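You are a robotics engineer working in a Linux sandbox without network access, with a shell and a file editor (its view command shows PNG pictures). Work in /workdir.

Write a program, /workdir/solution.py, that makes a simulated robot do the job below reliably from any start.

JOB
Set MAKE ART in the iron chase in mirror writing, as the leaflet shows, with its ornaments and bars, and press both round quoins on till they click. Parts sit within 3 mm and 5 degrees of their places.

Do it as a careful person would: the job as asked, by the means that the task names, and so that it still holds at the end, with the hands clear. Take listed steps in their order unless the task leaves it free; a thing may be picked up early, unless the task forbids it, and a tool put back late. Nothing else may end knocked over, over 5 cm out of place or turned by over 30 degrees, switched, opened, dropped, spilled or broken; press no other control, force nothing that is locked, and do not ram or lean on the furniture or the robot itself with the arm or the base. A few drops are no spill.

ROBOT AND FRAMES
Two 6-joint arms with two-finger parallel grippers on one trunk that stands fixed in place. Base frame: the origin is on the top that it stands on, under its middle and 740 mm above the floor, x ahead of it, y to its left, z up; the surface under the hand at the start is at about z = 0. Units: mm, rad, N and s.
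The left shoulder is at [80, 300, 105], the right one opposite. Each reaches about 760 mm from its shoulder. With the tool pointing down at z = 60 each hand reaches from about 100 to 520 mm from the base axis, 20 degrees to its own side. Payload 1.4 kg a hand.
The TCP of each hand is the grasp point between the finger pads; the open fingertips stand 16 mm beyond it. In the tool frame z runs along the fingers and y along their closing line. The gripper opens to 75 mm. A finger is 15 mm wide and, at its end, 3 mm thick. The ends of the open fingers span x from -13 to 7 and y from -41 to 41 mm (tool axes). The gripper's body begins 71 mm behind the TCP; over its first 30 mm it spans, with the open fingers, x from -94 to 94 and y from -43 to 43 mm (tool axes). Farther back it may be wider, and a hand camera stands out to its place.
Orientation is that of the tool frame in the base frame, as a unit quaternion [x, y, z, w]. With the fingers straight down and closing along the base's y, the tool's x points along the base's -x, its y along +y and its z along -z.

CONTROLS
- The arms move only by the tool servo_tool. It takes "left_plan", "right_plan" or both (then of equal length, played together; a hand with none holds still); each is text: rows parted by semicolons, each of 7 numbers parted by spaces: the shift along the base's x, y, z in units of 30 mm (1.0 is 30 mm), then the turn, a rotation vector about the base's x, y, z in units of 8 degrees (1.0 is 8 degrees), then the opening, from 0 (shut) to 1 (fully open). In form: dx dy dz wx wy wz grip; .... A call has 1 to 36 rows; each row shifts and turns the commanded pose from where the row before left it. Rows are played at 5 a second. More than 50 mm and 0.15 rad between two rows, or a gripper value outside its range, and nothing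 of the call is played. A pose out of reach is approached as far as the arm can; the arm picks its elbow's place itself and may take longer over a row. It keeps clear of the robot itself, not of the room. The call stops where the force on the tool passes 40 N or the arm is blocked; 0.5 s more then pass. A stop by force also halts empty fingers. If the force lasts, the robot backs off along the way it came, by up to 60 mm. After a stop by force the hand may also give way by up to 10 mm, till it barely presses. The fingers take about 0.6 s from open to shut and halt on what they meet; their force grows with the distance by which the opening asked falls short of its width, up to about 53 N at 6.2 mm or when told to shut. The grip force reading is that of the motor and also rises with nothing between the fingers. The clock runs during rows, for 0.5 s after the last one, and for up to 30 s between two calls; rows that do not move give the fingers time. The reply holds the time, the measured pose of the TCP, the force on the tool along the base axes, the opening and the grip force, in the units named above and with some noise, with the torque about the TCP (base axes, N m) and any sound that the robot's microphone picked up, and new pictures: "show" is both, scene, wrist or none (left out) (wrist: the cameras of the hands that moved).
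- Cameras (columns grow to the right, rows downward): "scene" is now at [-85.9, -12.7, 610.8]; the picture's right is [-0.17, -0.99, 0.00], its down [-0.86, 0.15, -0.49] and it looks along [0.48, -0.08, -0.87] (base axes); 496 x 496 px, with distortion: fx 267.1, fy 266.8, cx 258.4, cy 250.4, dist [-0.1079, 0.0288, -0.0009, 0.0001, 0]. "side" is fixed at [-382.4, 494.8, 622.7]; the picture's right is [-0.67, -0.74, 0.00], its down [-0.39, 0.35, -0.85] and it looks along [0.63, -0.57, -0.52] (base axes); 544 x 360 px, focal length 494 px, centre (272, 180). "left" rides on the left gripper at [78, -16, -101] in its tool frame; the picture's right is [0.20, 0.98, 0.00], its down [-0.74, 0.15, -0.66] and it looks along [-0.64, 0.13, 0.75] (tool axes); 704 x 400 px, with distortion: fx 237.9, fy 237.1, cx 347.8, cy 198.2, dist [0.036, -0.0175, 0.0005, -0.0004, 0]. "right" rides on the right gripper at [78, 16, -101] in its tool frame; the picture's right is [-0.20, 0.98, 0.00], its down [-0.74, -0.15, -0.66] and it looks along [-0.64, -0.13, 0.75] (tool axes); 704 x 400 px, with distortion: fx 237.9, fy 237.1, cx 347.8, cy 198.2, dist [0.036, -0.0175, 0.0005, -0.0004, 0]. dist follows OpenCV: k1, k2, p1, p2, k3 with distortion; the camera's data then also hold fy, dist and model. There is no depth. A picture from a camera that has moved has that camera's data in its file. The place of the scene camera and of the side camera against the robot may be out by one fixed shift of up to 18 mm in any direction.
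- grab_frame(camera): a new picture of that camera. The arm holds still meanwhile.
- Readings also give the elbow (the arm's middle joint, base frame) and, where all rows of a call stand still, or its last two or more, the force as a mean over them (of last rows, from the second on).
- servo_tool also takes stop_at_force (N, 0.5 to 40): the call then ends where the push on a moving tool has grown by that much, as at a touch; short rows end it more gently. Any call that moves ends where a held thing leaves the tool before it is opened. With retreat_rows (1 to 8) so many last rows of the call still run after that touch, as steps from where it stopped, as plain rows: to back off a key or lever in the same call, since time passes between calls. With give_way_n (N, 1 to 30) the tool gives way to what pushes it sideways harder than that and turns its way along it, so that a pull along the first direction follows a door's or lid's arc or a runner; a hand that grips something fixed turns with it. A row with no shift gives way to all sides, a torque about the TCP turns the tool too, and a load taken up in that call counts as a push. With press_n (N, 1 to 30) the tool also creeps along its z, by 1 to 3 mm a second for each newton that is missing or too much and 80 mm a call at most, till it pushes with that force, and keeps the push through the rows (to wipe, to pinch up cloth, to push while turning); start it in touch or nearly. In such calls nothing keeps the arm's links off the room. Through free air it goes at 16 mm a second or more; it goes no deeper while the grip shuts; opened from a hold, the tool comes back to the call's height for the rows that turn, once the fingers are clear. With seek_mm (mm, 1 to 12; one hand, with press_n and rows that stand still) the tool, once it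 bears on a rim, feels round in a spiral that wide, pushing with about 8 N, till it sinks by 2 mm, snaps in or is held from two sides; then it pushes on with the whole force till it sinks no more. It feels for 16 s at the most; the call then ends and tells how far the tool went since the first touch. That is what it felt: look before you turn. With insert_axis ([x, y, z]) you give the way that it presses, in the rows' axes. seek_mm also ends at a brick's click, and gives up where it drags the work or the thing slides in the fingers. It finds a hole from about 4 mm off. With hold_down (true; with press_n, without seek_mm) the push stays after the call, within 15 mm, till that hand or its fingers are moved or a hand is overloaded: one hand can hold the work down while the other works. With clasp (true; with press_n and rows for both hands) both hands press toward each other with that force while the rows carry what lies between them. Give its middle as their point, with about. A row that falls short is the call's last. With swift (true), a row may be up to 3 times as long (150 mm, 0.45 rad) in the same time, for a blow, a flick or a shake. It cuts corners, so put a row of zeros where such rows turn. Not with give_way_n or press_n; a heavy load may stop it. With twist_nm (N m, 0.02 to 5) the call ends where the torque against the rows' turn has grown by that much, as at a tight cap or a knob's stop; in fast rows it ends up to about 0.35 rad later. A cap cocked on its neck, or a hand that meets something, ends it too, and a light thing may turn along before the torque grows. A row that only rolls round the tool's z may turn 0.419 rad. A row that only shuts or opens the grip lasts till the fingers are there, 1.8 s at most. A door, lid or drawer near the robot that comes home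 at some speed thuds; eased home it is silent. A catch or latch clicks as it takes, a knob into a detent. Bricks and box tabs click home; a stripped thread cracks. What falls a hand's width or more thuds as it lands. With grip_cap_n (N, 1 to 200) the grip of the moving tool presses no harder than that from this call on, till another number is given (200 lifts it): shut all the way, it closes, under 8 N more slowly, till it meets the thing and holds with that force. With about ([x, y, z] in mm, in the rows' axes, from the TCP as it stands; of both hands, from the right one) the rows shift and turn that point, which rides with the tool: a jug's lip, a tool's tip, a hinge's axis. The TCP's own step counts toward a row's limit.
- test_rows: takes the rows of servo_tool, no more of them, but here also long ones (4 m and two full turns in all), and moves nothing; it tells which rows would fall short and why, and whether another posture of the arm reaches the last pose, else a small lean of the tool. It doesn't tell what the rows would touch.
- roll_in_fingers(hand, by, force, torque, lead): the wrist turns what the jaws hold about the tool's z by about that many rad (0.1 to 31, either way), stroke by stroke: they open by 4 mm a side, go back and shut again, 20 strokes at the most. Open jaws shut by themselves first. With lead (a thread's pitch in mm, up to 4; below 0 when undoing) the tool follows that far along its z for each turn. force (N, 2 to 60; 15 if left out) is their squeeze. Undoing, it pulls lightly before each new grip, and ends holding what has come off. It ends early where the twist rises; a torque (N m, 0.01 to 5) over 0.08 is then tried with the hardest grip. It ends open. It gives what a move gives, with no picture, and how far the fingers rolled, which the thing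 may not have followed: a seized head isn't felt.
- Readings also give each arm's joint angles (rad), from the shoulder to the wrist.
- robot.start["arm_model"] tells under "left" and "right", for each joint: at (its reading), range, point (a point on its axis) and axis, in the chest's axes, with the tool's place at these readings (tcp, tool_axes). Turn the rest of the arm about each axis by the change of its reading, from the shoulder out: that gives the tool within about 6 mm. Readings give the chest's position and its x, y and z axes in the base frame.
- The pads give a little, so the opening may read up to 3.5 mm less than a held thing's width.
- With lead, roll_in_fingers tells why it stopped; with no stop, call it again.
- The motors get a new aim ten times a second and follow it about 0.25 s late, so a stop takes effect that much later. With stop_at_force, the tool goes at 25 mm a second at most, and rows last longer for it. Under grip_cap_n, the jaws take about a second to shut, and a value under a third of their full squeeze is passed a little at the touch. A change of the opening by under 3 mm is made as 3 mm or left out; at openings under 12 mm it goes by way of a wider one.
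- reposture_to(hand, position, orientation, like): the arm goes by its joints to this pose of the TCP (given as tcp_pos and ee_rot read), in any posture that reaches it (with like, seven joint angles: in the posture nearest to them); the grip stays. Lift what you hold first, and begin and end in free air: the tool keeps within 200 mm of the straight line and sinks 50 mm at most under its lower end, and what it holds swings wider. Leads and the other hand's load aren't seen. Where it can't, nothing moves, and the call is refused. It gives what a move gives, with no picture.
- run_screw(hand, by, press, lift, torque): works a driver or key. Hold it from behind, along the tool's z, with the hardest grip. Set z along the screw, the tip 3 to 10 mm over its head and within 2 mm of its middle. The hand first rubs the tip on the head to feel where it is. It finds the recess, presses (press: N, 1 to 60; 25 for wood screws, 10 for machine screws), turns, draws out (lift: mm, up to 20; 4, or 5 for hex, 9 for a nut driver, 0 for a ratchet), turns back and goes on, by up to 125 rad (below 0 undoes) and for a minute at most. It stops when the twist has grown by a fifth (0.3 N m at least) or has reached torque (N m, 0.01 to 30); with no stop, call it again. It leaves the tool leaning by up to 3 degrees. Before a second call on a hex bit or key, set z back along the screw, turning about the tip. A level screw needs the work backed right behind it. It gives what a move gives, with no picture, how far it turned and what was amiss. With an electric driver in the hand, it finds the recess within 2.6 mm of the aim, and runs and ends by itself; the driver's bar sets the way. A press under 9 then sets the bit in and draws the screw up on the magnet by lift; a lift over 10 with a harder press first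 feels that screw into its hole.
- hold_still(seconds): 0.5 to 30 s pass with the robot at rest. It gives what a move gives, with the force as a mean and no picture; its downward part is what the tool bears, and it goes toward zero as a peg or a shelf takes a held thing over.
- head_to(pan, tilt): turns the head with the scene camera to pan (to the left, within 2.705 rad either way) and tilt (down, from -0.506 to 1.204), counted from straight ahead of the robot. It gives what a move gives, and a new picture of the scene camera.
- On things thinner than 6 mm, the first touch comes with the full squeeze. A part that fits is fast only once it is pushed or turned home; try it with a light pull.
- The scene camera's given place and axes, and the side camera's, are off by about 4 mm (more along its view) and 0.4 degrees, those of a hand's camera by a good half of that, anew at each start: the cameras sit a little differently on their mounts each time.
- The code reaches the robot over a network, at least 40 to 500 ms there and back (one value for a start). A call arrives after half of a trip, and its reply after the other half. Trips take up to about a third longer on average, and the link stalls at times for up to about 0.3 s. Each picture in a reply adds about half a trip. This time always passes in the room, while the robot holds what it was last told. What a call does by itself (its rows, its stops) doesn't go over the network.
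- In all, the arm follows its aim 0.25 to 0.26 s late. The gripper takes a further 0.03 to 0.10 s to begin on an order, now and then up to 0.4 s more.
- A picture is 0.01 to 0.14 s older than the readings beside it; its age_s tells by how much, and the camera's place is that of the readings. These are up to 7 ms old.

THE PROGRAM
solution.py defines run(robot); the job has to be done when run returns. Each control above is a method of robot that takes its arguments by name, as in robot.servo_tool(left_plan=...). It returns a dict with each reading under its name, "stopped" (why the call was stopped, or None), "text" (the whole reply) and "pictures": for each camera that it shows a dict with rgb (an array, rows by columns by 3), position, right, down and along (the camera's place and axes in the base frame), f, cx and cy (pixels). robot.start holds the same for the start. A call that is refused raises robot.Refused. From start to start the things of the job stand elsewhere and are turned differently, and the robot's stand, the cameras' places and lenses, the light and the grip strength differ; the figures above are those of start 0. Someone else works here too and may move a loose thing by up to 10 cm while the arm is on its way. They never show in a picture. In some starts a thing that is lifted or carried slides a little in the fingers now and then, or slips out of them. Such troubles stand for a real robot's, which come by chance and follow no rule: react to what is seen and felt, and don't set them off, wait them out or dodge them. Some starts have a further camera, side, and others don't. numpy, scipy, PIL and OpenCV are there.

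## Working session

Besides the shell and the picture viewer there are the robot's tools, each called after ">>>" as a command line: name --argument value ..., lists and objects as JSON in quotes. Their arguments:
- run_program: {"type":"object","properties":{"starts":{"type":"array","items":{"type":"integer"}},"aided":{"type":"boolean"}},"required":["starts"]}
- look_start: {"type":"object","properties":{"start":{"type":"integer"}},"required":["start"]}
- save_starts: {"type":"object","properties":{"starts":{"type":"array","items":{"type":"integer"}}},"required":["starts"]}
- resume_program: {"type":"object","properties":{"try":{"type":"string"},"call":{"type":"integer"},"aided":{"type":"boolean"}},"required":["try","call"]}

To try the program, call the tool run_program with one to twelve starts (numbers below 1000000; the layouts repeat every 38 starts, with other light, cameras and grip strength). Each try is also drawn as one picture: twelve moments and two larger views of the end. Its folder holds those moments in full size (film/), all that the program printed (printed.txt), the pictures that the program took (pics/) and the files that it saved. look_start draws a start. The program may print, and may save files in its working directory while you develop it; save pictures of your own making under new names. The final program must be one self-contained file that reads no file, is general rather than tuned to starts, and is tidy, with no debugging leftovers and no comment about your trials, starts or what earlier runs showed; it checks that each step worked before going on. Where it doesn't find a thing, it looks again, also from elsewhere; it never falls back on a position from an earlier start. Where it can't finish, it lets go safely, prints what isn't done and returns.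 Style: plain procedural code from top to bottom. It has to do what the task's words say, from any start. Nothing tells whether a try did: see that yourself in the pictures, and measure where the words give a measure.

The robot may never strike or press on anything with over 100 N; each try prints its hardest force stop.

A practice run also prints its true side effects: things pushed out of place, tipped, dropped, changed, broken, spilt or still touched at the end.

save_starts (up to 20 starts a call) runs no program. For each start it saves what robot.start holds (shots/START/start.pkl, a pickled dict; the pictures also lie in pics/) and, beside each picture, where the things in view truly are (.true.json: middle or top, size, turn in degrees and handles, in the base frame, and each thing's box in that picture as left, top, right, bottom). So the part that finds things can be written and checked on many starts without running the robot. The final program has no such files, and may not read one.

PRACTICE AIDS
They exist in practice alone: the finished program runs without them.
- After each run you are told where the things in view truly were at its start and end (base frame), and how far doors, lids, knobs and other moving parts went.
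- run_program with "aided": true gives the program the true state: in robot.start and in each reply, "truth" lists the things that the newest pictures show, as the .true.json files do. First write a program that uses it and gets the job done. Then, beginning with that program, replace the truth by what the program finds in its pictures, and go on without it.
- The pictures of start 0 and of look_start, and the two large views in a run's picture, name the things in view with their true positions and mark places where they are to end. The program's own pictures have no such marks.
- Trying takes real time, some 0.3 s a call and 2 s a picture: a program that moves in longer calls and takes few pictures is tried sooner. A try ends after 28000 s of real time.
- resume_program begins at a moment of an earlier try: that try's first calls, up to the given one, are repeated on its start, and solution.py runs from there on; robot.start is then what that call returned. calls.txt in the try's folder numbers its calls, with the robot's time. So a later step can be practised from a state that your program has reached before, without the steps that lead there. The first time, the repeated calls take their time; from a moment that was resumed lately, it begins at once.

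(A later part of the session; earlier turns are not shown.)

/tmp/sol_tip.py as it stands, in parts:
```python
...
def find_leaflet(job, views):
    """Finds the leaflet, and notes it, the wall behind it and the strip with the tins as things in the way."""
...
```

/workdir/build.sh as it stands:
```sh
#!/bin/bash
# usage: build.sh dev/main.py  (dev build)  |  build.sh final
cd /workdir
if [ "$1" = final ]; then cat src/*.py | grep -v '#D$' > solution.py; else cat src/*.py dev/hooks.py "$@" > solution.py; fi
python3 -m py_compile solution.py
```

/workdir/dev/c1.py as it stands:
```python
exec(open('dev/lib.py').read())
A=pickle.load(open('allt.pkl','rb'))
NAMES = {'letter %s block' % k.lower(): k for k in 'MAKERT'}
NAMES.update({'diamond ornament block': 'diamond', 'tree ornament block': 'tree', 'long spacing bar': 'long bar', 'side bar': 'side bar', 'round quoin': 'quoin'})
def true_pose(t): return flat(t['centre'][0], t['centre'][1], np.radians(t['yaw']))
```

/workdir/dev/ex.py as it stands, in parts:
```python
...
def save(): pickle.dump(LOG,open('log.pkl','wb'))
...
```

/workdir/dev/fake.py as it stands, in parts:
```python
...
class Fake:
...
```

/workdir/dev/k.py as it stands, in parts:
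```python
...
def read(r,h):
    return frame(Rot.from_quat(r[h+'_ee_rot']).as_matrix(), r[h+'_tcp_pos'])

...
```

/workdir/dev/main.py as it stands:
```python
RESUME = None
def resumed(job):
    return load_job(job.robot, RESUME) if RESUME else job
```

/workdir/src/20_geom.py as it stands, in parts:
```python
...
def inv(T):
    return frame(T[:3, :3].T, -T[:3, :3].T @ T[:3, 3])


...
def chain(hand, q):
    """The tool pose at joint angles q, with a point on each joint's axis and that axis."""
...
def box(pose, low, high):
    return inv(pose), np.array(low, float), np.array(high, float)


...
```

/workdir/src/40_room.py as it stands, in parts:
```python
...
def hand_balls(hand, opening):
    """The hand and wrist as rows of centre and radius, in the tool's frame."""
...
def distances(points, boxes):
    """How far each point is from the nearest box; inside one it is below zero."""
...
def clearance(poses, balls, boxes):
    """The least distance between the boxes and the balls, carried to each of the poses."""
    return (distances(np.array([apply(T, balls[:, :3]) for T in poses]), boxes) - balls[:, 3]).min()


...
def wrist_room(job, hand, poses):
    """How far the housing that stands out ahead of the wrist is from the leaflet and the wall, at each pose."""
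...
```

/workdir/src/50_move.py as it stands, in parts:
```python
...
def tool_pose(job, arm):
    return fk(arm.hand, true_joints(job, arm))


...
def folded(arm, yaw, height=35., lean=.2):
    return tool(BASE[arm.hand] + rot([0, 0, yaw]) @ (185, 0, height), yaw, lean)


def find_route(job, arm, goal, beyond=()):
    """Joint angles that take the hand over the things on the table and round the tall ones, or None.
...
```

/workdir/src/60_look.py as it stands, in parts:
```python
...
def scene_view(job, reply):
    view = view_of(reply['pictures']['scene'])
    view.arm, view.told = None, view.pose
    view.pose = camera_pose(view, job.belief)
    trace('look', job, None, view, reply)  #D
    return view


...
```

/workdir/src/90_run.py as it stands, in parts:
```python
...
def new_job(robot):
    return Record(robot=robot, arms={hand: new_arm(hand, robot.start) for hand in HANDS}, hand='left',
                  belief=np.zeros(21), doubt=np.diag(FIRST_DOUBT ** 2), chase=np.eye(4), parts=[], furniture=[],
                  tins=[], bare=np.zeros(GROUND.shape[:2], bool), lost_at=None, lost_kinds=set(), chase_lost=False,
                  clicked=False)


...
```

```bash
cd /workdir && export OMP_NUM_THREADS=1 OPENBLAS_NUM_THREADS=1 && cat > dev/u5.py <<'EOF'
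import sys; sys.argv=['x','lib']
exec(open('dev/fake.py').read())
for s in (20,4,19):
    st=pickle.load(open(f'shots/{s}/start.pkl','rb'))
    job=new_job(Record(start=st))
    v=scene_view(job,st); find_leaflet(job,[v])
    leaf=[box(inv(job.furniture[0][0]),(-212,0,-5),(212,312,0))]
    print(s,[t for t in A[s] if t['name']=='leaflet'])
    for h,arm in job.arms.items():
        T=tool_pose(job,arm); P,pts,ax=chain(h,arm.q)
        print(h,T[:3,3],'wrist_room',wrist_room(job,h,[T]),'to sheet',distances(pts[4:5]+50*ax[4],leaf)-55,'balls',clearance([T],hand_balls(h,75),leaf),clearance([T],hand_balls(h,75),job.furniture))
    job.robot=Fake(st,leaf)
    arm=job.arms['right']
    for yaw in (-.6,-.9):
        J=find_route(job,arm,folded(arm,yaw))
        if J is None: print('none',yaw); continue
        for q in J:
            P,pts,ax=chain('right',q); print('  ',P[:3,3].round(),wrist_room(job,'right',[P]).round(),(distances(pts[4:5]+50*ax[4],leaf)-55).round(),clearance([P],hand_balls('right',75),leaf).round())
        break
EOF
python3 dev/u5.py; (timeout 540 python3 dev/fake.py full $(seq 11 18) > /tmp/f1.txt 2>&1 & timeout 540 python3 dev/fake.py full $(seq 31 37) > /tmp/f2.txt 2>&1; wait); cat /tmp/f1.txt /tmp/f2.txt | cut -c1-330
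```

```text
20 [{'name': 'leaflet', 'centre': [432.0, -239.0, 133.0], 'size': [420.0, 193.0, 265.0], 'yaw': -138.0, 'tilt': 0, 'foot_top_z': [0.0, 265.0], 'box': [-59, 88, 29, 276]}]
left [397.9 295.3 110.1] wrist_room [351.55] to sheet [359.62] balls 307.45936959406544 299.3588989992708
right [ 239.5 -467.   133.9] wrist_room [-51.32] to sheet [14.72] balls -14.544744854074509 -29.55494844653623
   [ 234. -456.  136.] [-38.] [12.] -14.0
   [ 229. -445.  137.] [-24.] [12.] -9.0
   [ 224. -435.  138.] [-10.] [15.] -3.0
   [ 220. -424.  139.] [3.] [20.] -1.0
   [ 216. -414.  140.] [17.] [27.] 0.0
   [ 213. -404.  140.] [26.] [36.] 5.0
4 [{'name': 'leaflet', 'centre': [484.0, -220.0, 133.0], 'size': [420.0, 193.0, 265.0], 'yaw': -134.0, 'tilt': 0, 'foot_top_z': [0.0, 265.0], 'box': [-54, 91, 85, 395]}]
left [395.8 295.8 118.1] wrist_room [335.5] to sheet [343.52] balls 293.26840482245143 285.2956077793265
right [ 298.2 -243.1  123.9] wrist_room [60.88] to sheet [66.88] balls 23.62182947519193 17.62182947519193
   [ 276. -248.  117.] [69.] [75.] 32.0
   [ 253. -252.  110.] [77.] [83.] 40.0
   [ 231. -256.  103.] [85.] [91.] 48.0
   [ 208. -261.   96.] [93.] [99.] 56.0
   [ 218. -282.  104.] [77.] [83.] 46.0
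   [ 225. -305.  111.] [65.] [71.] 48.0
   [ 228. -329.  118.] [55.] [62.] 56.0
   [ 227. -355.  126.] [54.] [62.] 51.0
   [ 222. -380.  133.] [65.] [74.] 48.0
   [ 213. -404.  140.] [77.] [94.] 55.0
19 []
left [397.1 295.2 108. ] wrist_room [34.84] to sheet [110.14] balls 113.28021308485445 53.50939646084316
right [ 397.6 -295.3  122.1] wrist_room [306.26] to sheet [312.26] balls 276.81442678064207 270.81442678064207
   [ 381. -317.  124.] [337.] [343.] 303.0
   [ 363. -337.  126.] [368.] [374.] 330.0
   [ 343. -355.  128.] [398.] [404.] 356.0
   [ 322. -369.  130.] [428.] [434.] 383.0
   [ 300. -381.  132.] [457.] [463.] 409.0
   [ 278. -391.  134.] [484.] [490.] 435.0
   [ 256. -398.  136.] [509.] [515.] 459.0
   [ 234. -402.  138.] [533.] [539.] 482.0
   [ 213. -404.  140.] [554.] [560.] 504.0
11 rest 0.6 rest -0.6 least (np.float64(10.0), 2, 'right') cal 5 cal 5 M:l1 A:l1 K:l1 E:l5> E:l0 long:l1 diam:l0 A:l0 R:l0 T:l9> T:l0 tree:l8> tree:l0 long:l2 side:r5> side:l2 quoi:l1 quoi:r0 least (np.float64(10.0), 2, 'right') calls 440 tests 94 69s
12 rest 0.6 rest -0.6 least (np.float64(142.5), 2, 'right') cal 5 cal 5 M:r2 A:l4> A:r0 K:r8> K:r0 E:l4> E:r0 long:r0 diam:r0 A:l7> A:r0 R:l3 T:r1 tree:r1 long:r1 side:r1 quoi:r0 quoi:r0 least (np.float64(22.2), 79, 'right') calls 432 tests 120 51s
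13 rest 0.6 rest -0.6 least (np.float64(140.1), 2, 'right') cal 5 cal 5 M:l1 A:l1 K:l0 E:l1 long:r0 diam:l0 A:l0 R:l0 T:l0 tree:l0 long:l2 side:r2 quoi:r0 quoi:r1 least (np.float64(41.3), 69, 'left') calls 400 tests 333 69s
14 rest 0.6 rest -0.6 least (np.float64(139.8), 2, 'right') cal 5 cal 5 M:r0 A:r0 K:r0 E:r0 long:r0 diam:r6 A:r3 R:r4 T:l4 tree:r1 long:r2 side:r1 quoi:r0 quoi:r1 least (np.float64(35.1), 342, 'right') calls 388 tests 196 44s
15 rest 0.6 rest -0.6 least (np.float64(244.3), 1, 'left') cal 5 cal 5 M:r0 A:r0 K:r0 E:r0 long:r0 diam:r0 A:r0 R:r0 T:r1 tree:r3 long:r2 side:r1 quoi:r0 quoi:r0 least (np.float64(25.9), 250, 'right') calls 385 tests 61 39s
16 rest 0.6 rest -0.6 least (np.float64(153.0), 2, 'right') cal 5 cal 5 M:l1 A:l0 K:l2 E:l1 long:r1 diam:l1 A:l4 R:r1 T:l1 tree:r0 long:r2 side:r2 quoi:r0 quoi:r0 least (np.float64(34.6), 369, 'right') calls 387 tests 76 40s
17 rest 0.6 rest -0.6 least (np.float64(230.1), 1, 'left') cal 5 cal 5 M:r0 A:r0 K:r0 E:r0 long:r0 diam:r0 A:r1 R:r0 T:r0 tree:r0 long:r4 side:r3 quoi:r0 quoi:r1 least (np.float64(47.3), 361, 'right') calls 379 tests 74 39s
18 rest 0.6 rest -0.6 least (np.float64(147.1), 1, 'left') cal 5 cal 5 M:r2 A:l2 K:l1 E:r1 long:r0 diam:l2 A:l1 R:l1 T:l1 tree:l0 long:r2 side:r2 quoi:r1 quoi:r2 least (np.float64(29.8), 222, 'left') calls 377 tests 80 35s
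31 rest 0.6 rest -0.6 least (np.float64(175.4), 2, 'right') cal 5 cal 5 M:r0 A:r1 K:l4> K:r0 E:r0 long:r0 diam:l2 A:l2 R:l4> R:r0 T:r0 tree:l4> tree:r0 long:r2 side:r2 quoi:r0 quoi:r0 least (np.float64(45.9), 408, 'right') calls 426 tests 100 47s
32 rest 0.6 rest -0.6 least (np.float64(17.7), 2, 'right') cal 5 cal 5 M:l4 A:l0 K:l2 E:l6 long:l0 diam:l0 A:l0 R:l6 T:l0 tree:l0 long:l2 side:l4 quoi:l0 quoi:r1 least (np.float64(17.7), 2, 'right') calls 407 tests 65 58s
33 rest 0.6 rest -0.6 least (np.float64(145.4), 2, 'right') cal 5 cal 5 M:r0 A:r2 K:l4> K:r0 E:r0 long:r0 diam:r3 A:l4> A:r0 R:r3 T:l3> T:r0 tree:r1 long:r2 side:r1 quoi:r0 quoi:r0 least (np.float64(47.7), 229, 'right') calls 426 tests 88 56s
34 rest 0.6 rest -0.6 least (np.float64(164.1), 1, 'left') cal 5 cal 5 M:l1 A:l4> A:l0 K:l0 E:l0 long:l0 diam:l0 A:l6> A:l0 R:l4> R:l0 T:l2 tree:l0 long:r3 side:r5> side:l2 quoi:l0 quoi:l0 least (np.float64(48.0), 42, 'left') calls 447 tests 91 60s
35 rest 0.6 rest -0.6 least (np.float64(155.0), 2, 'right') cal 5 cal 5 M:r2 A:l1 K:l1 E:l0 long:r1 diam:r0 A:l1 R:l1 T:l0 tree:r1 long:r2 side:r2 quoi:l0 quoi:r0 least (np.float64(37.3), 204, 'left') calls 386 tests 82 41s
36 rest 0.6 rest -0.6 least (np.float64(235.6), 1, 'left') cal 5 cal 5 M:r0 A:r1 K:r0 E:r0 long:r0 diam:r11 A:r2 R:r4> R:r0 T:r0 tree:r0 long:r2 side:r3 quoi:r0 quoi:r0 least (np.float64(39.2), 211, 'right') calls 406 tests 64 39s
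37 rest 0.6 rest -0.6 least (np.float64(155.8), 1, 'left') cal 5 cal 5 M:l5> M:r1 A:l1 K:l0 E:l0 long:l0 diam:l0 A:l0 R:l0 T:l3 tree:l0 long:r11 side:r4 quoi:l2 quoi:r1 least (np.float64(44.7), 315, 'right') calls 417 tests 100 41s
```

```bash
cd /workdir && ls -d runs/*start20 runs/*start58 runs/*start96 runs/*start2034 2>/dev/null; for d in runs/*start20 runs/*start58 runs/*start96; do echo $d; grep -h "leant\|blocked" $d/trace.txt 2>/dev/null | head -3; done; ls shots/20/pics; python3 -c "
from PIL import Image
import glob
fs=[f for f in sorted(glob.glob('shots/20/pics/*.png')) if 'scene' in f or 'side' in f]
ims=[Image.open(f) for f in fs]; ims=[i.resize((int(i.width*1.5),int(i.height*1.5)),Image.LANCZOS) for i in ims]
c=Image.new('RGB',(sum(i.width for i in ims),max(i.height for i in ims))); x=0
for i in ims: c.paste(i,(x,0)); x+=i.width
c.save('v/a.png')"
```

```text
runs/028_start20
runs/030_start20
runs/031_start20
runs/032_start20
runs/034_start20
runs/028_start20
runs/030_start20
runs/031_start20
runs/032_start20
runs/034_start20
runs/*start58
runs/*start96
000_left.json
000_left.png
000_left.true.json
000_right.json
000_right.png
000_right.true.json
000_scene.json
000_scene.png
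000_scene.true.json
000_side.json
000_side.png
000_side.true.json
```

View /workdir/v/a.png

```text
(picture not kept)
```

```bash
cd /workdir && rm -rf /tmp/src_046 && cp -r src /tmp/src_046 && ./build.sh dev/main.py dev/tip.py
```

```text
(no output)
```

>>> run_program --starts '[3,11,4,22,26,35]' --aided true

```text
start 3: the program ran to its end; ended at 612 s after 356 calls; force stops 0; side effects: none; picture: runs/046_start3/film.png
truly, at the start (base frame, mm): iron chase middle [313.0, 120.0, 8.0], turned -6.0 degrees; letter m block middle [133.0, 421.0, 12.0], turned 54.0 degrees; letter a block middle [322.0, 306.0, 12.0], turned 92.0 degrees; letter k block middle [389.0, 465.0, 12.0], turned 143.0 degrees; letter e block middle [487.0, 182.0, 12.0], turned -19.0 degrees; diamond ornament block middle [150.0, 329.0, 12.0], turned 103.0 degrees; letter a block middle [530.0, 404.0, 12.0], turned 66.0 degrees; letter r block middle [93.0, 112.0, 12.0], turned -9.0 degrees; letter t block middle [314.0, 485.0, 12.0], turned -51.0 degrees; tree ornament block middle [477.0, 20.0, 12.0], turned 25.0 degrees; long spacing bar middle [138.0, -153.0, 7.0], turned -107.0 degrees; long spacing bar middle [416.0, -290.0, 7.0], turned 154.0 degrees; side bar middle [291.0, -71.0, 7.0], turned -163.0 degrees; round quoin middle [450.0, -125.0, 10.0], turned 109.0 degrees; round quoin middle [471.0, -56.0, 10.0], turned 78.0 degrees; leaflet middle [647.0, 65.0, 133.0], turned -91.0 degrees
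truly, at the end (base frame, mm): iron chase middle [313.0, 120.0, 8.0], turned -6.0 degrees; letter m block middle [239.0, 373.0, 12.0], turned 149.0 degrees; letter a block middle [322.0, 306.0, 12.0], turned 92.0 degrees; letter k block middle [389.0, 465.0, 12.0], turned 143.0 degrees; letter e block middle [487.0, 182.0, 12.0], turned -19.0 degrees; diamond ornament block middle [150.0, 329.0, 12.0], turned 103.0 degrees; letter a block middle [530.0, 404.0, 12.0], turned 66.0 degrees; letter r block middle [93.0, 112.0, 12.0], turned -9.0 degrees; letter t block middle [314.0, 485.0, 12.0], turned -51.0 degrees; tree ornament block middle [347.0, -133.0, 12.0], turned 89.0 degrees; long spacing bar middle [138.0, -153.0, 7.0], turned -107.0 degrees; long spacing bar middle [416.0, -290.0, 7.0], turned 154.0 degrees; side bar middle [291.0, -71.0, 7.0], turned -163.0 degrees; round quoin middle [438.0, -137.0, 10.0], turned 110.0 degrees; round quoin middle [260.0, -16.0, 10.0], turned 66.0 degrees
toppled quoin 0.0 [262. -11.  13.] ([261.0, -10.0, 13.0], 84)
cannot topple quoin
   quoin up 0 -> 1.0 cost 7.0 ([261.0, -10.0, 13.0], 84)
  setback the quoin was stood up and has to be read anew
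  upright after 1
toppled quoin 0.0 [ 428. -120.   13.] ([437.0, -135.0, 13.0], 84)
   quoin up 0 -> 1.0 cost 9.8 ([437.0, -135.0, 13.0], 84)
  setback the quoin was stood up and has to be read anew
  upright after 1
toppled tree 0.0 [ 335. -119.   10.] ([347.0, -136.0, 10.0], 90)
   tree up -0 -> 1.0 cost 8.6 ([347.0, -136.0, 10.0], 90)
  setback the tree was stood up and has to be read anew
  upright after 1
toppled M 0.0 [231. 374.  20.] ([236.0, 375.0, 20.0], 90)
   M up 0 -> 0.0 cost 9.7 ([236.0, 375.0, 20.0], 90)
   M up 0 -> 1.0 cost 7.7 ([233.0, 348.0, 20.0], 90)
  setback the M lies the other way round
   M up 0 -> 1.0 cost 13.1 ([233.0, 348.0, 20.0], 90)
  setback the M was stood up and has to be read anew
  upright after 3
The form is set and both quoins have clicked.
tilted: []

start 11: the program ran to its end; ended at 774 s after 540 calls; force stops 0; side effects: none; picture: runs/046_start11/film.png
truly, at the start (base frame, mm): iron chase middle [320.0, 36.0, 8.0], turned -135.0 degrees; letter m block middle [348.0, 232.0, 12.0], turned 28.0 degrees; letter a block middle [485.0, 282.0, 12.0], turned 43.0 degrees; letter k block middle [519.0, 227.0, 12.0], turned -11.0 degrees; letter e block middle [553.0, 164.0, 12.0], turned 64.0 degrees; diamond ornament block middle [401.0, 183.0, 12.0], turned 2.0 degrees; letter a block middle [501.0, 377.0, 12.0], turned 65.0 degrees; letter r block middle [258.0, 203.0, 12.0], turned -121.0 degrees; letter t block middle [669.0, 292.0, 12.0], turned 103.0 degrees; tree ornament block middle [615.0, 122.0, 12.0], turned 56.0 degrees; long spacing bar middle [57.0, -75.0, 7.0], turned -112.0 degrees; long spacing bar middle [141.0, -150.0, 7.0], turned -110.0 degrees; side bar middle [221.0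, -318.0, 7.0], turned -28.0 degrees; round quoin middle [223.0, -241.0, 10.0], turned 120.0 degrees; round quoin middle [351.0, -104.0, 10.0], turned 33.0 degrees; leaflet middle [525.0, -140.0, 133.0], turned -129.0 degrees
truly, at the end (base frame, mm): iron chase middle [320.0, 36.0, 8.0], turned -135.0 degrees; letter m block middle [348.0, 232.0, 12.0], turned 28.0 degrees; letter a block middle [485.0, 282.0, 12.0], turned 43.0 degrees; letter k block middle [519.0, 227.0, 12.0], turned -11.0 degrees; letter e block middle [553.0, 164.0, 12.0], turned 64.0 degrees; diamond ornament block middle [266.0, -279.0, 12.0], turned -60.0 degrees; letter a block middle [501.0, 377.0, 12.0], turned 65.0 degrees; letter r block middle [234.0, 141.0, 12.0], turned -178.0 degrees; letter t block middle [669.0, 292.0, 12.0], turned 103.0 degrees; tree ornament block middle [615.0, 122.0, 12.0], turned 56.0 degrees; long spacing bar middle [57.0, -75.0, 7.0], turned -112.0 degrees; long spacing bar middle [141.0, -149.0, 7.0], turned -111.0 degrees; side bar middle [221.0, -318.0, 7.0], turned -28.0 degrees; round quoin middle [292.0, -155.0, 10.0], turned -111.0 degrees; round quoin middle [142.0, 78.0, 13.0], turned 153.0 degrees; leaflet middle [525.0, -140.0, 133.0], turned -129.0 degrees
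toppled quoin 0.0 [ 290. -164.   13.] ([293.0, -157.0, 13.0], 84)
cannot topple quoin
   quoin up 0 -> 1.0 cost 7.1 ([293.0, -157.0, 13.0], 84)
  setback the quoin was stood up and has to be read anew
  upright after 1
toppled quoin 0.0 [122.  70.  13.] ([142.0, 78.0, 13.0], 84)
  searching
  upright after 1
toppled diamond 0.0 [233. 140.  21.] ([227.0, 144.0, 21.0], 90)
toppled diamond -1.0 [221. 143.  23.] ([226.0, 144.0, 14.0], 168)
   diamond up -1 -> -0.1 cost 7.6 ([226.0, 144.0, 14.0], 168)
   diamond up -0 -> -0.0 cost 9.0 ([196.0, 260.0, 10.0], 90)
   diamond up 0 -> 1.0 cost 9.0 ([197.0, 144.0, 10.0], 90)
  setback the diamond was stood up and has to be read anew
  upright after 3
toppled R 0.0 [152. 208.  16.] ([174.0, 202.0, 16.0], 90)
   R up -0 -> -0.0 cost 9.3 ([174.0, 202.0, 16.0], 90)
   R up 0 -> 1.0 cost 8.2 ([199.0, 174.0, 16.0], 90)
  setback the R lies the other way round
   R up -0 -> 1.0 cost 11.4 ([199.0, 174.0, 16.0], 90)
  setback the R was stood up and has to be read anew
  upright after 3
The form is set and both quoins have clicked.
tilted: [('round quoin', 84)]

start 4: the program ran to its end; ended at 928 s after 453 calls; force stops 0; side effects: none; picture: runs/046_start4/film.png
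truly, at the start (base frame, mm): iron chase middle [364.0, 12.0, 8.0], turned 146.0 degrees; letter m block middle [558.0, 315.0, 12.0], turned 114.0 degrees; letter a block middle [421.0, 445.0, 12.0], turned -90.0 degrees; letter k block middle [388.0, 205.0, 12.0], turned -35.0 degrees; letter e block middle [293.0, 225.0, 12.0], turned -112.0 degrees; diamond ornament block middle [384.0, 300.0, 12.0], turned -10.0 degrees; letter a block middle [596.0, 248.0, 12.0], turned -116.0 degrees; letter r block middle [259.0, 384.0, 12.0], turned -63.0 degrees; letter t block middle [640.0, 437.0, 12.0], turned 144.0 degrees; tree ornament block middle [531.0, 445.0, 12.0], turned -114.0 degrees; long spacing bar middle [99.0, -52.0, 7.0], turned -120.0 degrees; long spacing bar middle [175.0, -78.0, 7.0], turned 34.0 degrees; side bar middle [234.0, 152.0, 7.0], turned -57.0 degrees; round quoin middle [191.0, 80.0, 10.0], turned -66.0 degrees; round quoin middle [197.0, -221.0, 10.0], turned 65.0 degrees; leaflet middle [484.0, -220.0, 133.0], turned -134.0 degrees
truly, at the end (base frame, mm): iron chase middle [364.0, 12.0, 8.0], turned 146.0 degrees; letter m block middle [558.0, 315.0, 12.0], turned 114.0 degrees; letter a block middle [421.0, 445.0, 12.0], turned -90.0 degrees; letter k block middle [388.0, 205.0, 12.0], turned -35.0 degrees; letter e block middle [293.0, 225.0, 12.0], turned -112.0 degrees; diamond ornament block middle [384.0, 300.0, 12.0], turned -10.0 degrees; letter a block middle [596.0, 248.0, 12.0], turned -116.0 degrees; letter r block middle [259.0, 384.0, 12.0], turned -63.0 degrees; letter t block middle [368.0, 380.0, 12.0], turned -150.0 degrees; tree ornament block middle [453.0, 265.0, 12.0], turned 94.0 degrees; long spacing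 bar middle [99.0, -52.0, 7.0], turned -120.0 degrees; long spacing bar middle [175.0, -78.0, 7.0], turned 34.0 degrees; side bar middle [234.0, 152.0, 7.0], turned -57.0 degrees; round quoin middle [486.0, 115.0, 10.0], turned 59.0 degrees; round quoin middle [197.0, -221.0, 10.0], turned 65.0 degrees; leaflet middle [484.0, -220.0, 133.0], turned -134.0 degrees
toppled quoin 0.0 [485. 102.  13.] ([485.0, 117.0, 13.0], 84)
toppled quoin -1.0 [ 310. -162.   19.] ([307.0, -158.0, 10.0], 180)
   quoin up -1 -> -0.1 cost 8.1 ([307.0, -158.0, 10.0], 180)
   quoin up -0 -> -0.0 cost 8.6 ([279.0, -187.0, 13.0], 90)
  setback the quoin slipped out of the fingers
  upright after 2
toppled quoin 0.0 [490. 101.  13.] ([494.0, 119.0, 13.0], 90)
   quoin up 0 -> 0.0 cost 8.9 ([494.0, 119.0, 13.0], 90)
   quoin up 0 -> 1.0 cost 8.3 ([482.0, 118.0, 13.0], 90)
  setback the quoin lies the other way round
   quoin up -0 -> -0.0 cost 9.1 ([482.0, 118.0, 13.0], 90)
   quoin up 0 -> 1.0 cost 7.0 ([482.0, 116.0, 13.0], 90)
  setback the quoin was stood up and has to be read anew
  upright after 4
toppled tree 0.0 [457. 249.  10.] ([452.0, 262.0, 10.0], 90)
   tree up -0 -> -0.0 cost 8.6 ([452.0, 262.0, 10.0], 90)
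  setback the tree lies the other way round
   tree up -0 -> 1.0 cost 10.2 ([452.0, 262.0, 10.0], 90)
  setback the tree was stood up and has to be read anew
  upright after 2
toppled T 0.0 [374. 369.  15.] ([361.0, 379.0, 15.0], 90)
toppled T -1.0 [370. 380.  23.] ([364.0, 380.0, 12.0], 180)
   T up -1 -> -0.1 cost 9.1 ([364.0, 380.0, 12.0], 180)
   T up -0 -> 1.0 cost 18.9 ([362.0, 378.0, 15.0], 90)
  setback the T was stood up and has to be read anew
  upright after 2
The form is set and both quoins have clicked.
tilted: []

start 22: the program ran to its end; ended at 1159 s after 581 calls; force stops 0; side effects: none; picture: runs/046_start22/film.png
truly, at the start (base frame, mm): iron chase middle [310.0, -39.0, 8.0], turned -100.0 degrees; letter m block middle [382.0, 131.0, 12.0], turned 169.0 degrees; letter a block middle [141.0, 129.0, 12.0], turned 44.0 degrees; letter k block middle [448.0, -11.0, 12.0], turned -5.0 degrees; letter e block middle [124.0, 14.0, 12.0], turned 116.0 degrees; diamond ornament block middle [349.0, 250.0, 12.0], turned -101.0 degrees; letter a block middle [600.0, 177.0, 12.0], turned 147.0 degrees; letter r block middle [306.0, 397.0, 12.0], turned -128.0 degrees; letter t block middle [453.0, 71.0, 12.0], turned -97.0 degrees; tree ornament block middle [471.0, 368.0, 12.0], turned -160.0 degrees; long spacing bar middle [204.0, -186.0, 7.0], turned 1.0 degrees; long spacing bar middle [375.0, -227.0, 7.0], turned -180.0 degrees; side bar middle [332.0, -371.0, 7.0], turned 154.0 degrees; round quoin middle [490.0, -72.0, 10.0], turned -19.0 degrees; round quoin middle [501.0, -165.0, 10.0], turned 3.0 degrees; ink tin middle [699.0, 320.0, 28.0], turned 0.0 degrees
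truly, at the end (base frame, mm): iron chase middle [310.0, -39.0, 8.0], turned -100.0 degrees; letter m block middle [382.0, 131.0, 12.0], turned 169.0 degrees; letter a block middle [141.0, 129.0, 12.0], turned 44.0 degrees; letter k block middle [448.0, -11.0, 12.0], turned -5.0 degrees; letter e block middle [441.0, -105.0, 12.0], turned -85.0 degrees; diamond ornament block middle [349.0, 250.0, 12.0], turned -101.0 degrees; letter a block middle [600.0, 177.0, 12.0], turned 147.0 degrees; letter r block middle [306.0, 397.0, 12.0], turned -128.0 degrees; letter t block middle [525.0, 132.0, 12.0], turned -100.0 degrees; tree ornament block middle [440.0, 202.0, 12.0], turned 30.0 degrees; long spacing bar middle [204.0, -186.0, 7.0], turned 1.0 degrees; long spacing bar middle [385.0, -226.0, 7.0], turned 180.0 degrees; side bar middle [332.0, -371.0, 7.0], turned 154.0 degrees; round quoin middle [439.0, -368.0, 10.0], turned -100.0 degrees; round quoin middle [256.0, -284.0, 10.0], turned 41.0 degrees
toppled quoin 0.0 [ 284. -270.   13.] ([260.0, -282.0, 13.0], 90)
toppled quoin -1.0 [ 278. -277.   19.] ([258.0, -282.0, 10.0], 180)
   quoin up -1 -> -0.1 cost 8.2 ([258.0, -282.0, 10.0], 180)
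   quoin up -0 -> 1.0 cost 16.7 ([258.0, -283.0, 13.0], 84)
  setback the quoin was stood up and has to be read anew
  upright after 2
toppled quoin 0.0 [457. -91.  13.] ([430.0, -107.0, 13.0], 90)
   quoin up -0 -> 1.0 cost 10.5 ([430.0, -107.0, 13.0], 90)
  setback the quoin was stood up and has to be read anew
  upright after 1
toppled tree 0.0 [465. 340.  10.] ([445.0, 346.0, 10.0], 90)
cannot topple tree
   tree up -1 -> -0.1 cost 7.6 ([445.0, 346.0, 10.0], 90)
   tree up -0 -> -0.0 cost 8.7 ([440.0, 225.0, 12.0], 0)
   tree up -0 -> 1.0 cost 7.5 ([440.0, 195.0, 12.0], 0)
  setback the tree lies the other way round
   tree up 0 -> 0.0 cost 8.6 ([440.0, 195.0, 12.0], 0)
   tree up 0 -> 1.0 cost 7.5 ([440.0, 195.0, 12.0], 0)
  setback the tree lies the other way round
   tree up 0 -> 0.0 cost 8.6 ([440.0, 195.0, 12.0], 0)
   tree up -0 -> 1.0 cost 9.3 ([440.0, 198.0, 12.0], 0)
  setback the tree lies the other way round
   tree up -0 -> -0.0 cost 8.9 ([440.0, 198.0, 12.0], 0)
   tree up 0 -> 1.0 cost 7.5 ([438.0, 192.0, 12.0], 0)
  setback the tree lies the other way round
   tree up 0 -> 0.0 cost 8.6 ([438.0, 192.0, 12.0], 0)
toppled E 0.0 [248. 126.  14.] ([229.0, 139.0, 14.0], 90)
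toppled E -1.0 [460. -98.  23.] ([441.0, -100.0, 12.0], 180)
   E up -1 -> -0.1 cost 11.4 ([441.0, -100.0, 12.0], 180)
   E up -0 -> -0.0 cost 9.0 ([438.0, -132.0, 14.0], 90)
   E up -0 -> 1.0 cost 7.3 ([436.0, -131.0, 14.0], 90)
  setback the E was stood up and has to be read anew
  upright after 3
The form is set and both quoins have clicked.
tilted: []

start 26: the program ran to its end; ended at 761 s after 379 calls; force stops 0; side effects: none; picture: runs/046_start26/film.png
truly, at the start (base frame, mm): iron chase middle [349.0, -40.0, 8.0], turned -90.0 degrees; letter m block middle [486.0, -157.0, 12.0], turned -140.0 degrees; letter a block middle [372.0, 306.0, 12.0], turned -52.0 degrees; letter k block middle [249.0, 183.0, 12.0], turned -101.0 degrees; letter e block middle [312.0, 400.0, 12.0], turned -143.0 degrees; diamond ornament block middle [111.0, 172.0, 12.0], turned 179.0 degrees; letter a block middle [405.0, 206.0, 12.0], turned -80.0 degrees; letter r block middle [247.0, 98.0, 12.0], turned 83.0 degrees; letter t block middle [147.0, -13.0, 12.0], turned -4.0 degrees; tree ornament block middle [500.0, 313.0, 12.0], turned 11.0 degrees; long spacing bar middle [337.0, -426.0, 7.0], turned -18.0 degrees; long spacing bar middle [163.0, -82.0, 7.0], turned 161.0 degrees; side bar middle [287.0, -275.0, 7.0], turned 122.0 degrees; round quoin middle [495.0, -284.0, 10.0], turned -58.0 degrees; round quoin middle [270.0, -183.0, 10.0], turned 55.0 degrees; ink tin middle [699.0, 320.0, 28.0], turned 0.0 degrees
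truly, at the end (base frame, mm): iron chase middle [349.0, -40.0, 8.0], turned -90.0 degrees; letter m block middle [486.0, -157.0, 12.0], turned -140.0 degrees; letter a block middle [372.0, 306.0, 12.0], turned -52.0 degrees; letter k block middle [249.0, 183.0, 12.0], turned -101.0 degrees; letter e block middle [312.0, 400.0, 12.0], turned -143.0 degrees; diamond ornament block middle [111.0, 172.0, 12.0], turned 179.0 degrees; letter a block middle [405.0, 206.0, 12.0], turned -80.0 degrees; letter r block middle [247.0, 98.0, 12.0], turned 83.0 degrees; letter t block middle [147.0, -13.0, 12.0], turned -4.0 degrees; tree ornament block middle [414.0, -218.0, 12.0], turned -90.0 degrees; long spacing bar middle [337.0, -426.0, 7.0], turned -18.0 degrees; long spacing bar middle [163.0, -82.0, 7.0], turned 161.0 degrees; side bar middle [287.0, -275.0, 7.0], turned 122.0 degrees; round quoin middle [495.0, -284.0, 10.0], turned -58.0 degrees; round quoin middle [290.0, 260.0, 10.0], turned -116.0 degrees
toppled quoin 0.0 [ 369. -210.   13.] ([381.0, -220.0, 13.0], 90)
toppled quoin -1.0 [492. 199.  19.] ([501.0, 200.0, 10.0], 180)
   quoin up -1 -> -0.1 cost 8.2 ([501.0, 200.0, 10.0], 180)
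   quoin up -0 -> -0.0 cost 8.9 ([495.0, 202.0, 13.0], 84)
   quoin up 0 -> 1.0 cost 7.1 ([349.0, 115.0, 13.0], 84)
  setback the quoin was stood up and has to be read anew
  upright after 3
toppled quoin 0.0 [305. 131.  13.] ([317.0, 146.0, 13.0], 90)
   quoin up -0 -> 1.0 cost 7.5 ([317.0, 146.0, 13.0], 90)
  setback the quoin was stood up and has to be read anew
  upright after 1
toppled tree 0.0 [459. 220.  21.] ([472.0, 233.0, 21.0], 90)
toppled tree -1.0 [428. 140.  23.] ([436.0, 148.0, 12.0], 180)
   tree up -1 -> -0.2 cost 11.3 ([436.0, 148.0, 12.0], 180)
   tree up -0 -> -0.0 cost 8.6 ([496.0, 202.0, 10.0], 90)
   tree up -0 -> 1.0 cost 8.6 ([437.0, 116.0, 10.0], 90)
  setback the tree was stood up and has to be read anew
  upright after 3
setback out the fingers met something beside the E
  upright after 0
The form is set and both quoins have clicked.
tilted: []

start 35: the program ran to its end; ended at 797 s after 438 calls; force stops 0; side effects: none; picture: runs/046_start35/film.png
truly, at the start (base frame, mm): iron chase middle [347.0, -2.0, 8.0], turned -87.0 degrees; letter m block middle [236.0, 170.0, 12.0], turned 24.0 degrees; letter a block middle [520.0, 245.0, 12.0], turned -1.0 degrees; letter k block middle [358.0, 182.0, 12.0], turned -27.0 degrees; letter e block middle [448.0, 193.0, 12.0], turned 31.0 degrees; diamond ornament block middle [113.0, -54.0, 12.0], turned -114.0 degrees; letter a block middle [374.0, 380.0, 12.0], turned 60.0 degrees; letter r block middle [500.0, 72.0, 12.0], turned -123.0 degrees; letter t block middle [343.0, 300.0, 12.0], turned 18.0 degrees; tree ornament block middle [187.0, -22.0, 12.0], turned 67.0 degrees; long spacing bar middle [198.0, -285.0, 7.0], turned -125.0 degrees; long spacing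 bar middle [348.0, -311.0, 7.0], turned -36.0 degrees; side bar middle [462.0, -245.0, 7.0], turned 93.0 degrees; round quoin middle [117.0, -118.0, 10.0], turned 5.0 degrees; round quoin middle [335.0, -202.0, 10.0], turned 10.0 degrees; ink tin middle [699.0, 320.0, 28.0], turned 0.0 degrees
truly, at the end (base frame, mm): iron chase middle [347.0, -2.0, 8.0], turned -87.0 degrees; letter m block middle [236.0, 170.0, 12.0], turned 24.0 degrees; letter a block middle [520.0, 245.0, 12.0], turned -1.0 degrees; letter k block middle [358.0, 182.0, 12.0], turned -27.0 degrees; letter e block middle [448.0, 193.0, 12.0], turned 31.0 degrees; diamond ornament block middle [113.0, -54.0, 12.0], turned -114.0 degrees; letter a block middle [431.0, 287.0, 12.0], turned -89.0 degrees; letter r block middle [500.0, 72.0, 12.0], turned -123.0 degrees; letter t block middle [343.0, 300.0, 12.0], turned 18.0 degrees; tree ornament block middle [251.0, 255.0, 12.0], turned 90.0 degrees; long spacing bar middle [198.0, -285.0, 7.0], turned -125.0 degrees; long spacing bar middle [348.0, -311.0, 7.0], turned -36.0 degrees; side bar middle [462.0, -245.0, 7.0], turned 93.0 degrees; round quoin middle [117.0, -118.0, 10.0], turned 5.0 degrees; round quoin middle [280.0, -150.0, 10.0], turned 10.0 degrees
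toppled quoin 0.0 [ 305. -152.   13.] ([312.0, -166.0, 13.0], 90)
toppled quoin -1.0 [ 281. -160.   19.] ([293.0, -161.0, 10.0], 180)
   quoin up -1 -> -0.1 cost 8.0 ([293.0, -161.0, 10.0], 180)
   quoin up -0 -> 1.0 cost 18.7 ([289.0, -159.0, 13.0], 84)
  setback the quoin was stood up and has to be read anew
  upright after 2
toppled quoin 0.0 [ 277. -149.   13.] ([285.0, -161.0, 13.0], 84)
   quoin up -0 -> 1.0 cost 7.1 ([285.0, -161.0, 13.0], 84)
  setback the quoin slipped out of the fingers
  upright after 1
toppled tree 0.0 [247. 248.  10.] ([250.0, 253.0, 10.0], 90)
   tree up 0 -> 1.0 cost 9.2 ([250.0, 253.0, 10.0], 90)
  setback the tree lies the other way round
   tree up 0 -> 1.0 cost 10.7 ([250.0, 253.0, 10.0], 90)
  setback the tree was stood up and has to be read anew
  upright after 2
toppled A 0.0 [405. 339.  17.] ([400.0, 345.0, 17.0], 90)
   A up 0 -> 0.0 cost 9.5 ([400.0, 345.0, 17.0], 90)
   A up 0 -> 1.0 cost 7.7 ([430.0, 288.0, 17.0], 90)
  setback the A lies the other way round
   A up -0 -> -0.0 cost 9.3 ([430.0, 288.0, 17.0], 90)
   A up 0 -> 1.0 cost 7.7 ([401.0, 257.0, 17.0], 90)
  setback the A was stood up and has to be read anew
  upright after 4
The form is set and both quoins have clicked.
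tilted: []
```

```bash
cd /workdir && grep -n "STATE\|SETBACK" runs/046_start11/trace.txt | head -12; awk '/fit quoin| lie |bore|look #|STATE|SETBACK/' runs/046_start11/trace.txt | sed -n '/SETBACK the quoin was stood/,/STATE 5/p' | cut -c1-200 | head -80; grep -h "leant\|blocked" runs/046_*/trace.txt | head
```

```text
266:[119 194s] STATE 12 quoin
304:[133 227s] SETBACK the quoin was stood up and has to be read anew
409:[175 297s] STATE 12 quoin
623:[286 448s] STATE 5 diamond
686:[321 493s] STATE 5 diamond
740:[351 524s] STATE 5 diamond
805:[391 572s] SETBACK the diamond was stood up and has to be read anew
899:[442 645s] STATE 7 R
958:[475 689s] STATE 7 R
983:[492 713s] SETBACK the R lies the other way round
985:[493 715s] STATE 7 R
1043:[529 759s] SETBACK the R was stood up and has to be read anew
[133 227s] SETBACK the quoin was stood up and has to be read anew
[137 237s]  look #34 left
[137 237s]  fit quoin share 0.56 43 d [-0.07 -0.44  0.27 -0.06 -0.06 -0.04] sd [  0.37   1.27   1.24   6.32   6.3  100.08] at [ 279.95 -163.21   18.73] -68.34
[137 237s]  fit quoin share 0.56 43 d [ 0.01  0.02  0.73 -0.2  -0.02  0.  ] sd [  0.42   1.89   1.88   6.33   6.31 100.08] at [ 280.21 -163.6    18.27] 15.53
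[137 237s] bore 0.019289255
[137 237s] lie quoin (3.141592653589793, 0, 0) 0.79387206 0
[137 237s]  fit quoin share 0.4 19 d [  0.49  -0.     0.42  -0.03 -15.97   0.03] sd [ 1.68  1.38  0.48  6.33 50.56  6.37] at [ 270.69 -164.4    13.  ] 119.98
[137 237s]  fit quoin share 0.4 19 d [  0.41   0.08   0.45  -0.03 -16.58   0.02] sd [ 2.52  2.55  0.5   6.33 53.79  6.38] at [ 270.75 -164.47   13.08] 119.94
[137 237s] lie quoin (1.5707963267948966, 0, 0) 0.9941406 0
[137 237s]  fit quoin share 0.97 68 d [ 0.72  1.69 -0.84 -0.28  0.02  0.36] sd [  0.29   1.23   1.18   6.3    6.29 100.08] at [ 280.14 -161.74   -0.84] 24.9
[137 237s] bore 0.018100262
[137 237s] lie quoin (0, 0, 0) 0.79387206 0.97
[137 237s]  fit quoin share 0.97 67 d [ 0.01  0.07 -0.5  -0.02 -0.5   0.02] sd [  1.32   0.29   1.24   6.29   6.3  133.39] at [ 279.93 -161.38   -0.5 ] -58.12
[137 237s] bore 0.020013094
[137 237s]  fit quoin share 0.96 66 d [ 0.08  0.04 -0.46 -0.24 -0.32  0.06] sd [  1.35   0.28   1.23   6.23   6.17 133.39] at [ 339.45 -110.4    -0.46] -36.86
[137 237s] bore 0.015075922
[140 244s]  look #35 left
[140 244s]  fit quoin share 0.71 51 d [-0.75 -0.08  0.48 -0.32  0.89 -0.09] sd [  0.95   0.22   0.39   6.44   6.14 133.38] at [ 339.9  -111.01    0.48] 120.64
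[140 244s]  fit quoin share 0.69 50 d [-0.63 -0.06  0.53 -0.2   0.71 -0.06] sd [  0.98   0.22   0.4    6.44   6.16 133.38] at [ 339.83 -110.92    0.53] 120.64
[140 244s] bore 0.019857407
[146 254s]  look #36 left
[146 254s]  fit quoin share 0.87 40 d [ -0.46  -0.04   2.38  -0.07 -15.21   0.  ] sd [ 1.04  0.34  0.16  8.69 14.5  10.  ] at [ 340.25 -109.99   39.76] 120.72
[150 262s]  look #37 left
[150 262s]  fit quoin share 0.98 45 d [-0.17 -0.05  0.03  0.85  7.69  0.  ] sd [ 1.06  0.34  0.18  9.08 13.89 10.  ] at [126.14  72.48  44.06] -120.01
[150 262s]  fit quoin share 0.0 0 d [0. 0. 0. 0. 0. 0.] sd [  4.27   4.04   1.74   6.37   7.01 133.38] at [127.67  81.32   0.  ] -31.88
[150 262s]  fit quoin share 0.0 0 d [0. 0. 0. 0. 0. 0.] sd [  4.27   4.04   5.08   6.37   7.01 133.38] at [127.67  81.32   0.  ] -31.88
[162 279s]  look #38 left
[166 284s]  look #39 left
[170 291s]  look #40 left
[175 297s]  look #41 left
[175 297s]  fit quoin share 0.43 32 d [ 3.43 -3.51  0.52  0.28  0.32 -0.59] sd [  0.46   0.5    1.42   6.34   6.3  100.09] at [131.28  75.6   18.48] -19.92
[175 297s]  fit quoin share 0.49 37 d [ 1.39 -0.48  0.9   0.25  0.09 -0.24] sd [  0.85   0.91   3.5    6.29   6.31 100.09] at [133.83  72.99  18.1 ] 41.26
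[175 297s] lie quoin (3.141592653589793, 0, 0) 0.70413816 0
[175 297s]  fit quoin share 0.45 35 d [-1.7  -0.2  -1.12  0.25 85.46 -0.08] sd [ 0.8   1.5   0.4   6.33 38.06  6.38] at [136.86  85.8   12.8 ] -32.82
[175 297s]  fit quoin share 0.46 36 d [-1.41 -1.15 -1.08  0.15 87.42 -0.06] sd [ 1.45  3.46  0.62  6.34 38.87  6.38] at [137.06  85.59  11.85] -32.71
[175 297s] lie quoin (1.5707963267948966, 0, 0) 0.92663574 0
[175 297s]  fit quoin share 0.64 37 d [ 4.88  4.79 -0.88 -0.31  0.14  0.82] sd [  0.52   0.52   1.44   6.36   6.37 100.09] at [130.33  77.28  -0.88] 78.24
[175 297s]  fit quoin share 0.62 36 d [ 4.2   4.12 -3.73 -0.2   0.19  0.69] sd [  0.81   0.82   2.84   6.36   6.37 100.09] at [130.85  76.48  -3.73] 78.23
[175 297s] bore 0.36020708
[175 297s] lie quoin (0, 0, 0) 0.70413816 0
[175 297s]  fit quoin share 0.64 37 d [-2.9   0.51 -0.27  0.08 -0.22  0.19] sd [  0.61   0.35   1.46   6.37   6.36 133.4 ] at [130.03  77.64  -0.27] -38.08
[175 297s]  fit quoin share 0.62 36 d [-2.47  0.42 -1.45  0.06 -0.25  0.15] sd [  1.04   0.43   2.89   6.37   6.36 133.4 ] at [130.31  77.31  -1.45] -38.08
[175 297s] bore 0.37557244
[175 297s]  fit quoin share 0.82 51 d [-0.45 -0.91 -0.21  0.01 -0.09 -0.23] sd [  2.24   0.48   1.31   6.35   6.35 133.39] at [ 278.25 -156.39   -0.21] -57.96
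[175 297s] bore 0.02324152
[175 297s] STATE 12 quoin
[179 306s]  look #42 scene
[180 308s]  look #43 scene
[181 309s]  look #44 scene
[185 316s]  look #45 left
[185 316s]  fit quoin share 0.51 39 d [-3.78 -3.79  0.67  0.2  -0.24 -0.59] sd [  0.5    0.55   1.45   6.32   6.34 100.09] at [132.04  75.43  18.33] 86.44
[185 316s]  fit quoin share 0.55 42 d [-3.2  -2.98  3.05  0.21 -0.2  -0.46] sd [  0.84   0.99   3.06   6.33   6.34 100.09] at [132.43  74.51  15.95] 75.19
[185 316s] lie quoin (3.141592653589793, 0, 0) 0.7125 0
[185 316s]  fit quoin share 0.49 38 d [ 0.63 -0.04 -1.95  0.3  68.17  0.04] sd [ 0.75  1.5   0.36  6.32 39.22  6.37] at [138.94  85.06  12.96] -35.14
[185 316s]  fit quoin share 0.4 31 d [-0.77 -1.41 -1.81  0.11 75.93 -0.02] sd [ 1.41  3.36  0.67  6.33 37.94  6.37] at [137.77  85.84  11.59] -34.7
[185 316s] lie quoin (1.5707963267948966, 0, 0) 0.8957764 0
[185 316s]  fit quoin share 0.59 34 d [-5.25  6.11 -1.08 -0.22 -0.11  0.95] sd [  0.48   0.57   1.43   6.38   6.35 100.09] at [131.11  78.01  -1.08] -12.46
[185 316s]  fit quoin share 0.57 33 d [-4.38  5.14 -4.52 -0.2  -0.13  0.78] sd [  0.84   0.98   2.9    6.38   6.36 100.09] at [131.75  76.87  -4.52] -12.47
[185 316s] bore 0.31245494
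[185 316s] lie quoin (0, 0, 0) 0.7125 0
[185 316s]  fit quoin share 0.64 37 d [-2.22  1.94 -0.3  -0.1   0.01  0.25] sd [  0.6    0.44   1.44   6.37   6.35 133.4 ] at [130.91  78.44  -0.3 ] -32.13
[185 316s]  fit quoin share 0.62 36 d [-1.92  1.74 -1.26 -0.14  0.    0.21] sd [  1.01   0.65   2.79   6.37   6.35 133.4 ] at [131.07  78.12  -1.26] -32.14
[185 316s] bore 0.32329965
[185 316s]  fit quoin share 0.66 27 d [ 3.69 -1.24  1.   -0.06 -0.12 -0.65] sd [  2.29   0.65   1.31   6.37   6.37 133.39] at [ 276.47 -154.08    1.  ] -52.7
[185 316s]  fit quoin share 0.59 24 d [ 1.19 -1.05  2.59 -0.09 -0.07 -0.41] sd [  3.7    0.73   2.25   6.37   6.37 133.39] at [ 275.1  -151.98    2.59] -52.68
[192 324s]  look #46 left
[192 324s]  fit quoin share 0.69 49 d [-0.37  0.61 -0.35 -0.24  0.38  0.13] sd [  2.02   0.31   1.4    6.33   6.33 133.39] at [137.06  73.99  -0.35] -44.53
[192 324s]  fit quoin share 0.69 49 d [ 0.42  0.61 -0.9  -0.18  0.26  0.15] sd [  2.93   0.31   2.03   6.33   6.37 133.39] at [137.62  73.44  -0.9 ] -44.53
[192 324s] bore 0.077292204
[203 336s]  look #47 left
[209 346s]  look #48 left
[213 353s]  look #49 left
[227 371s]  look #50 left
[231 376s]  look #51 left
[235 383s]  look #52 left
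[240 391s]  look #53 left
[243 394s]  look #54 left
[243 394s]  fit quoin share 0.42 19 d [-1.34  1.41 -0.06  0.03 -0.03  0.04] sd [  0.38   0.62   1.54   6.35   6.97 133.39] at [131.53  79.85  -0.47] -80.03
[243 394s]  fit quoin share 0.47 21 d [-1.34  1.36 -0.21  0.03  0.01  0.04] sd [  0.68   1.33   3.61   6.35   6.97 133.39] at [131.48  79.83  -0.62] -80.03
[255 406s]  look #55 left
```

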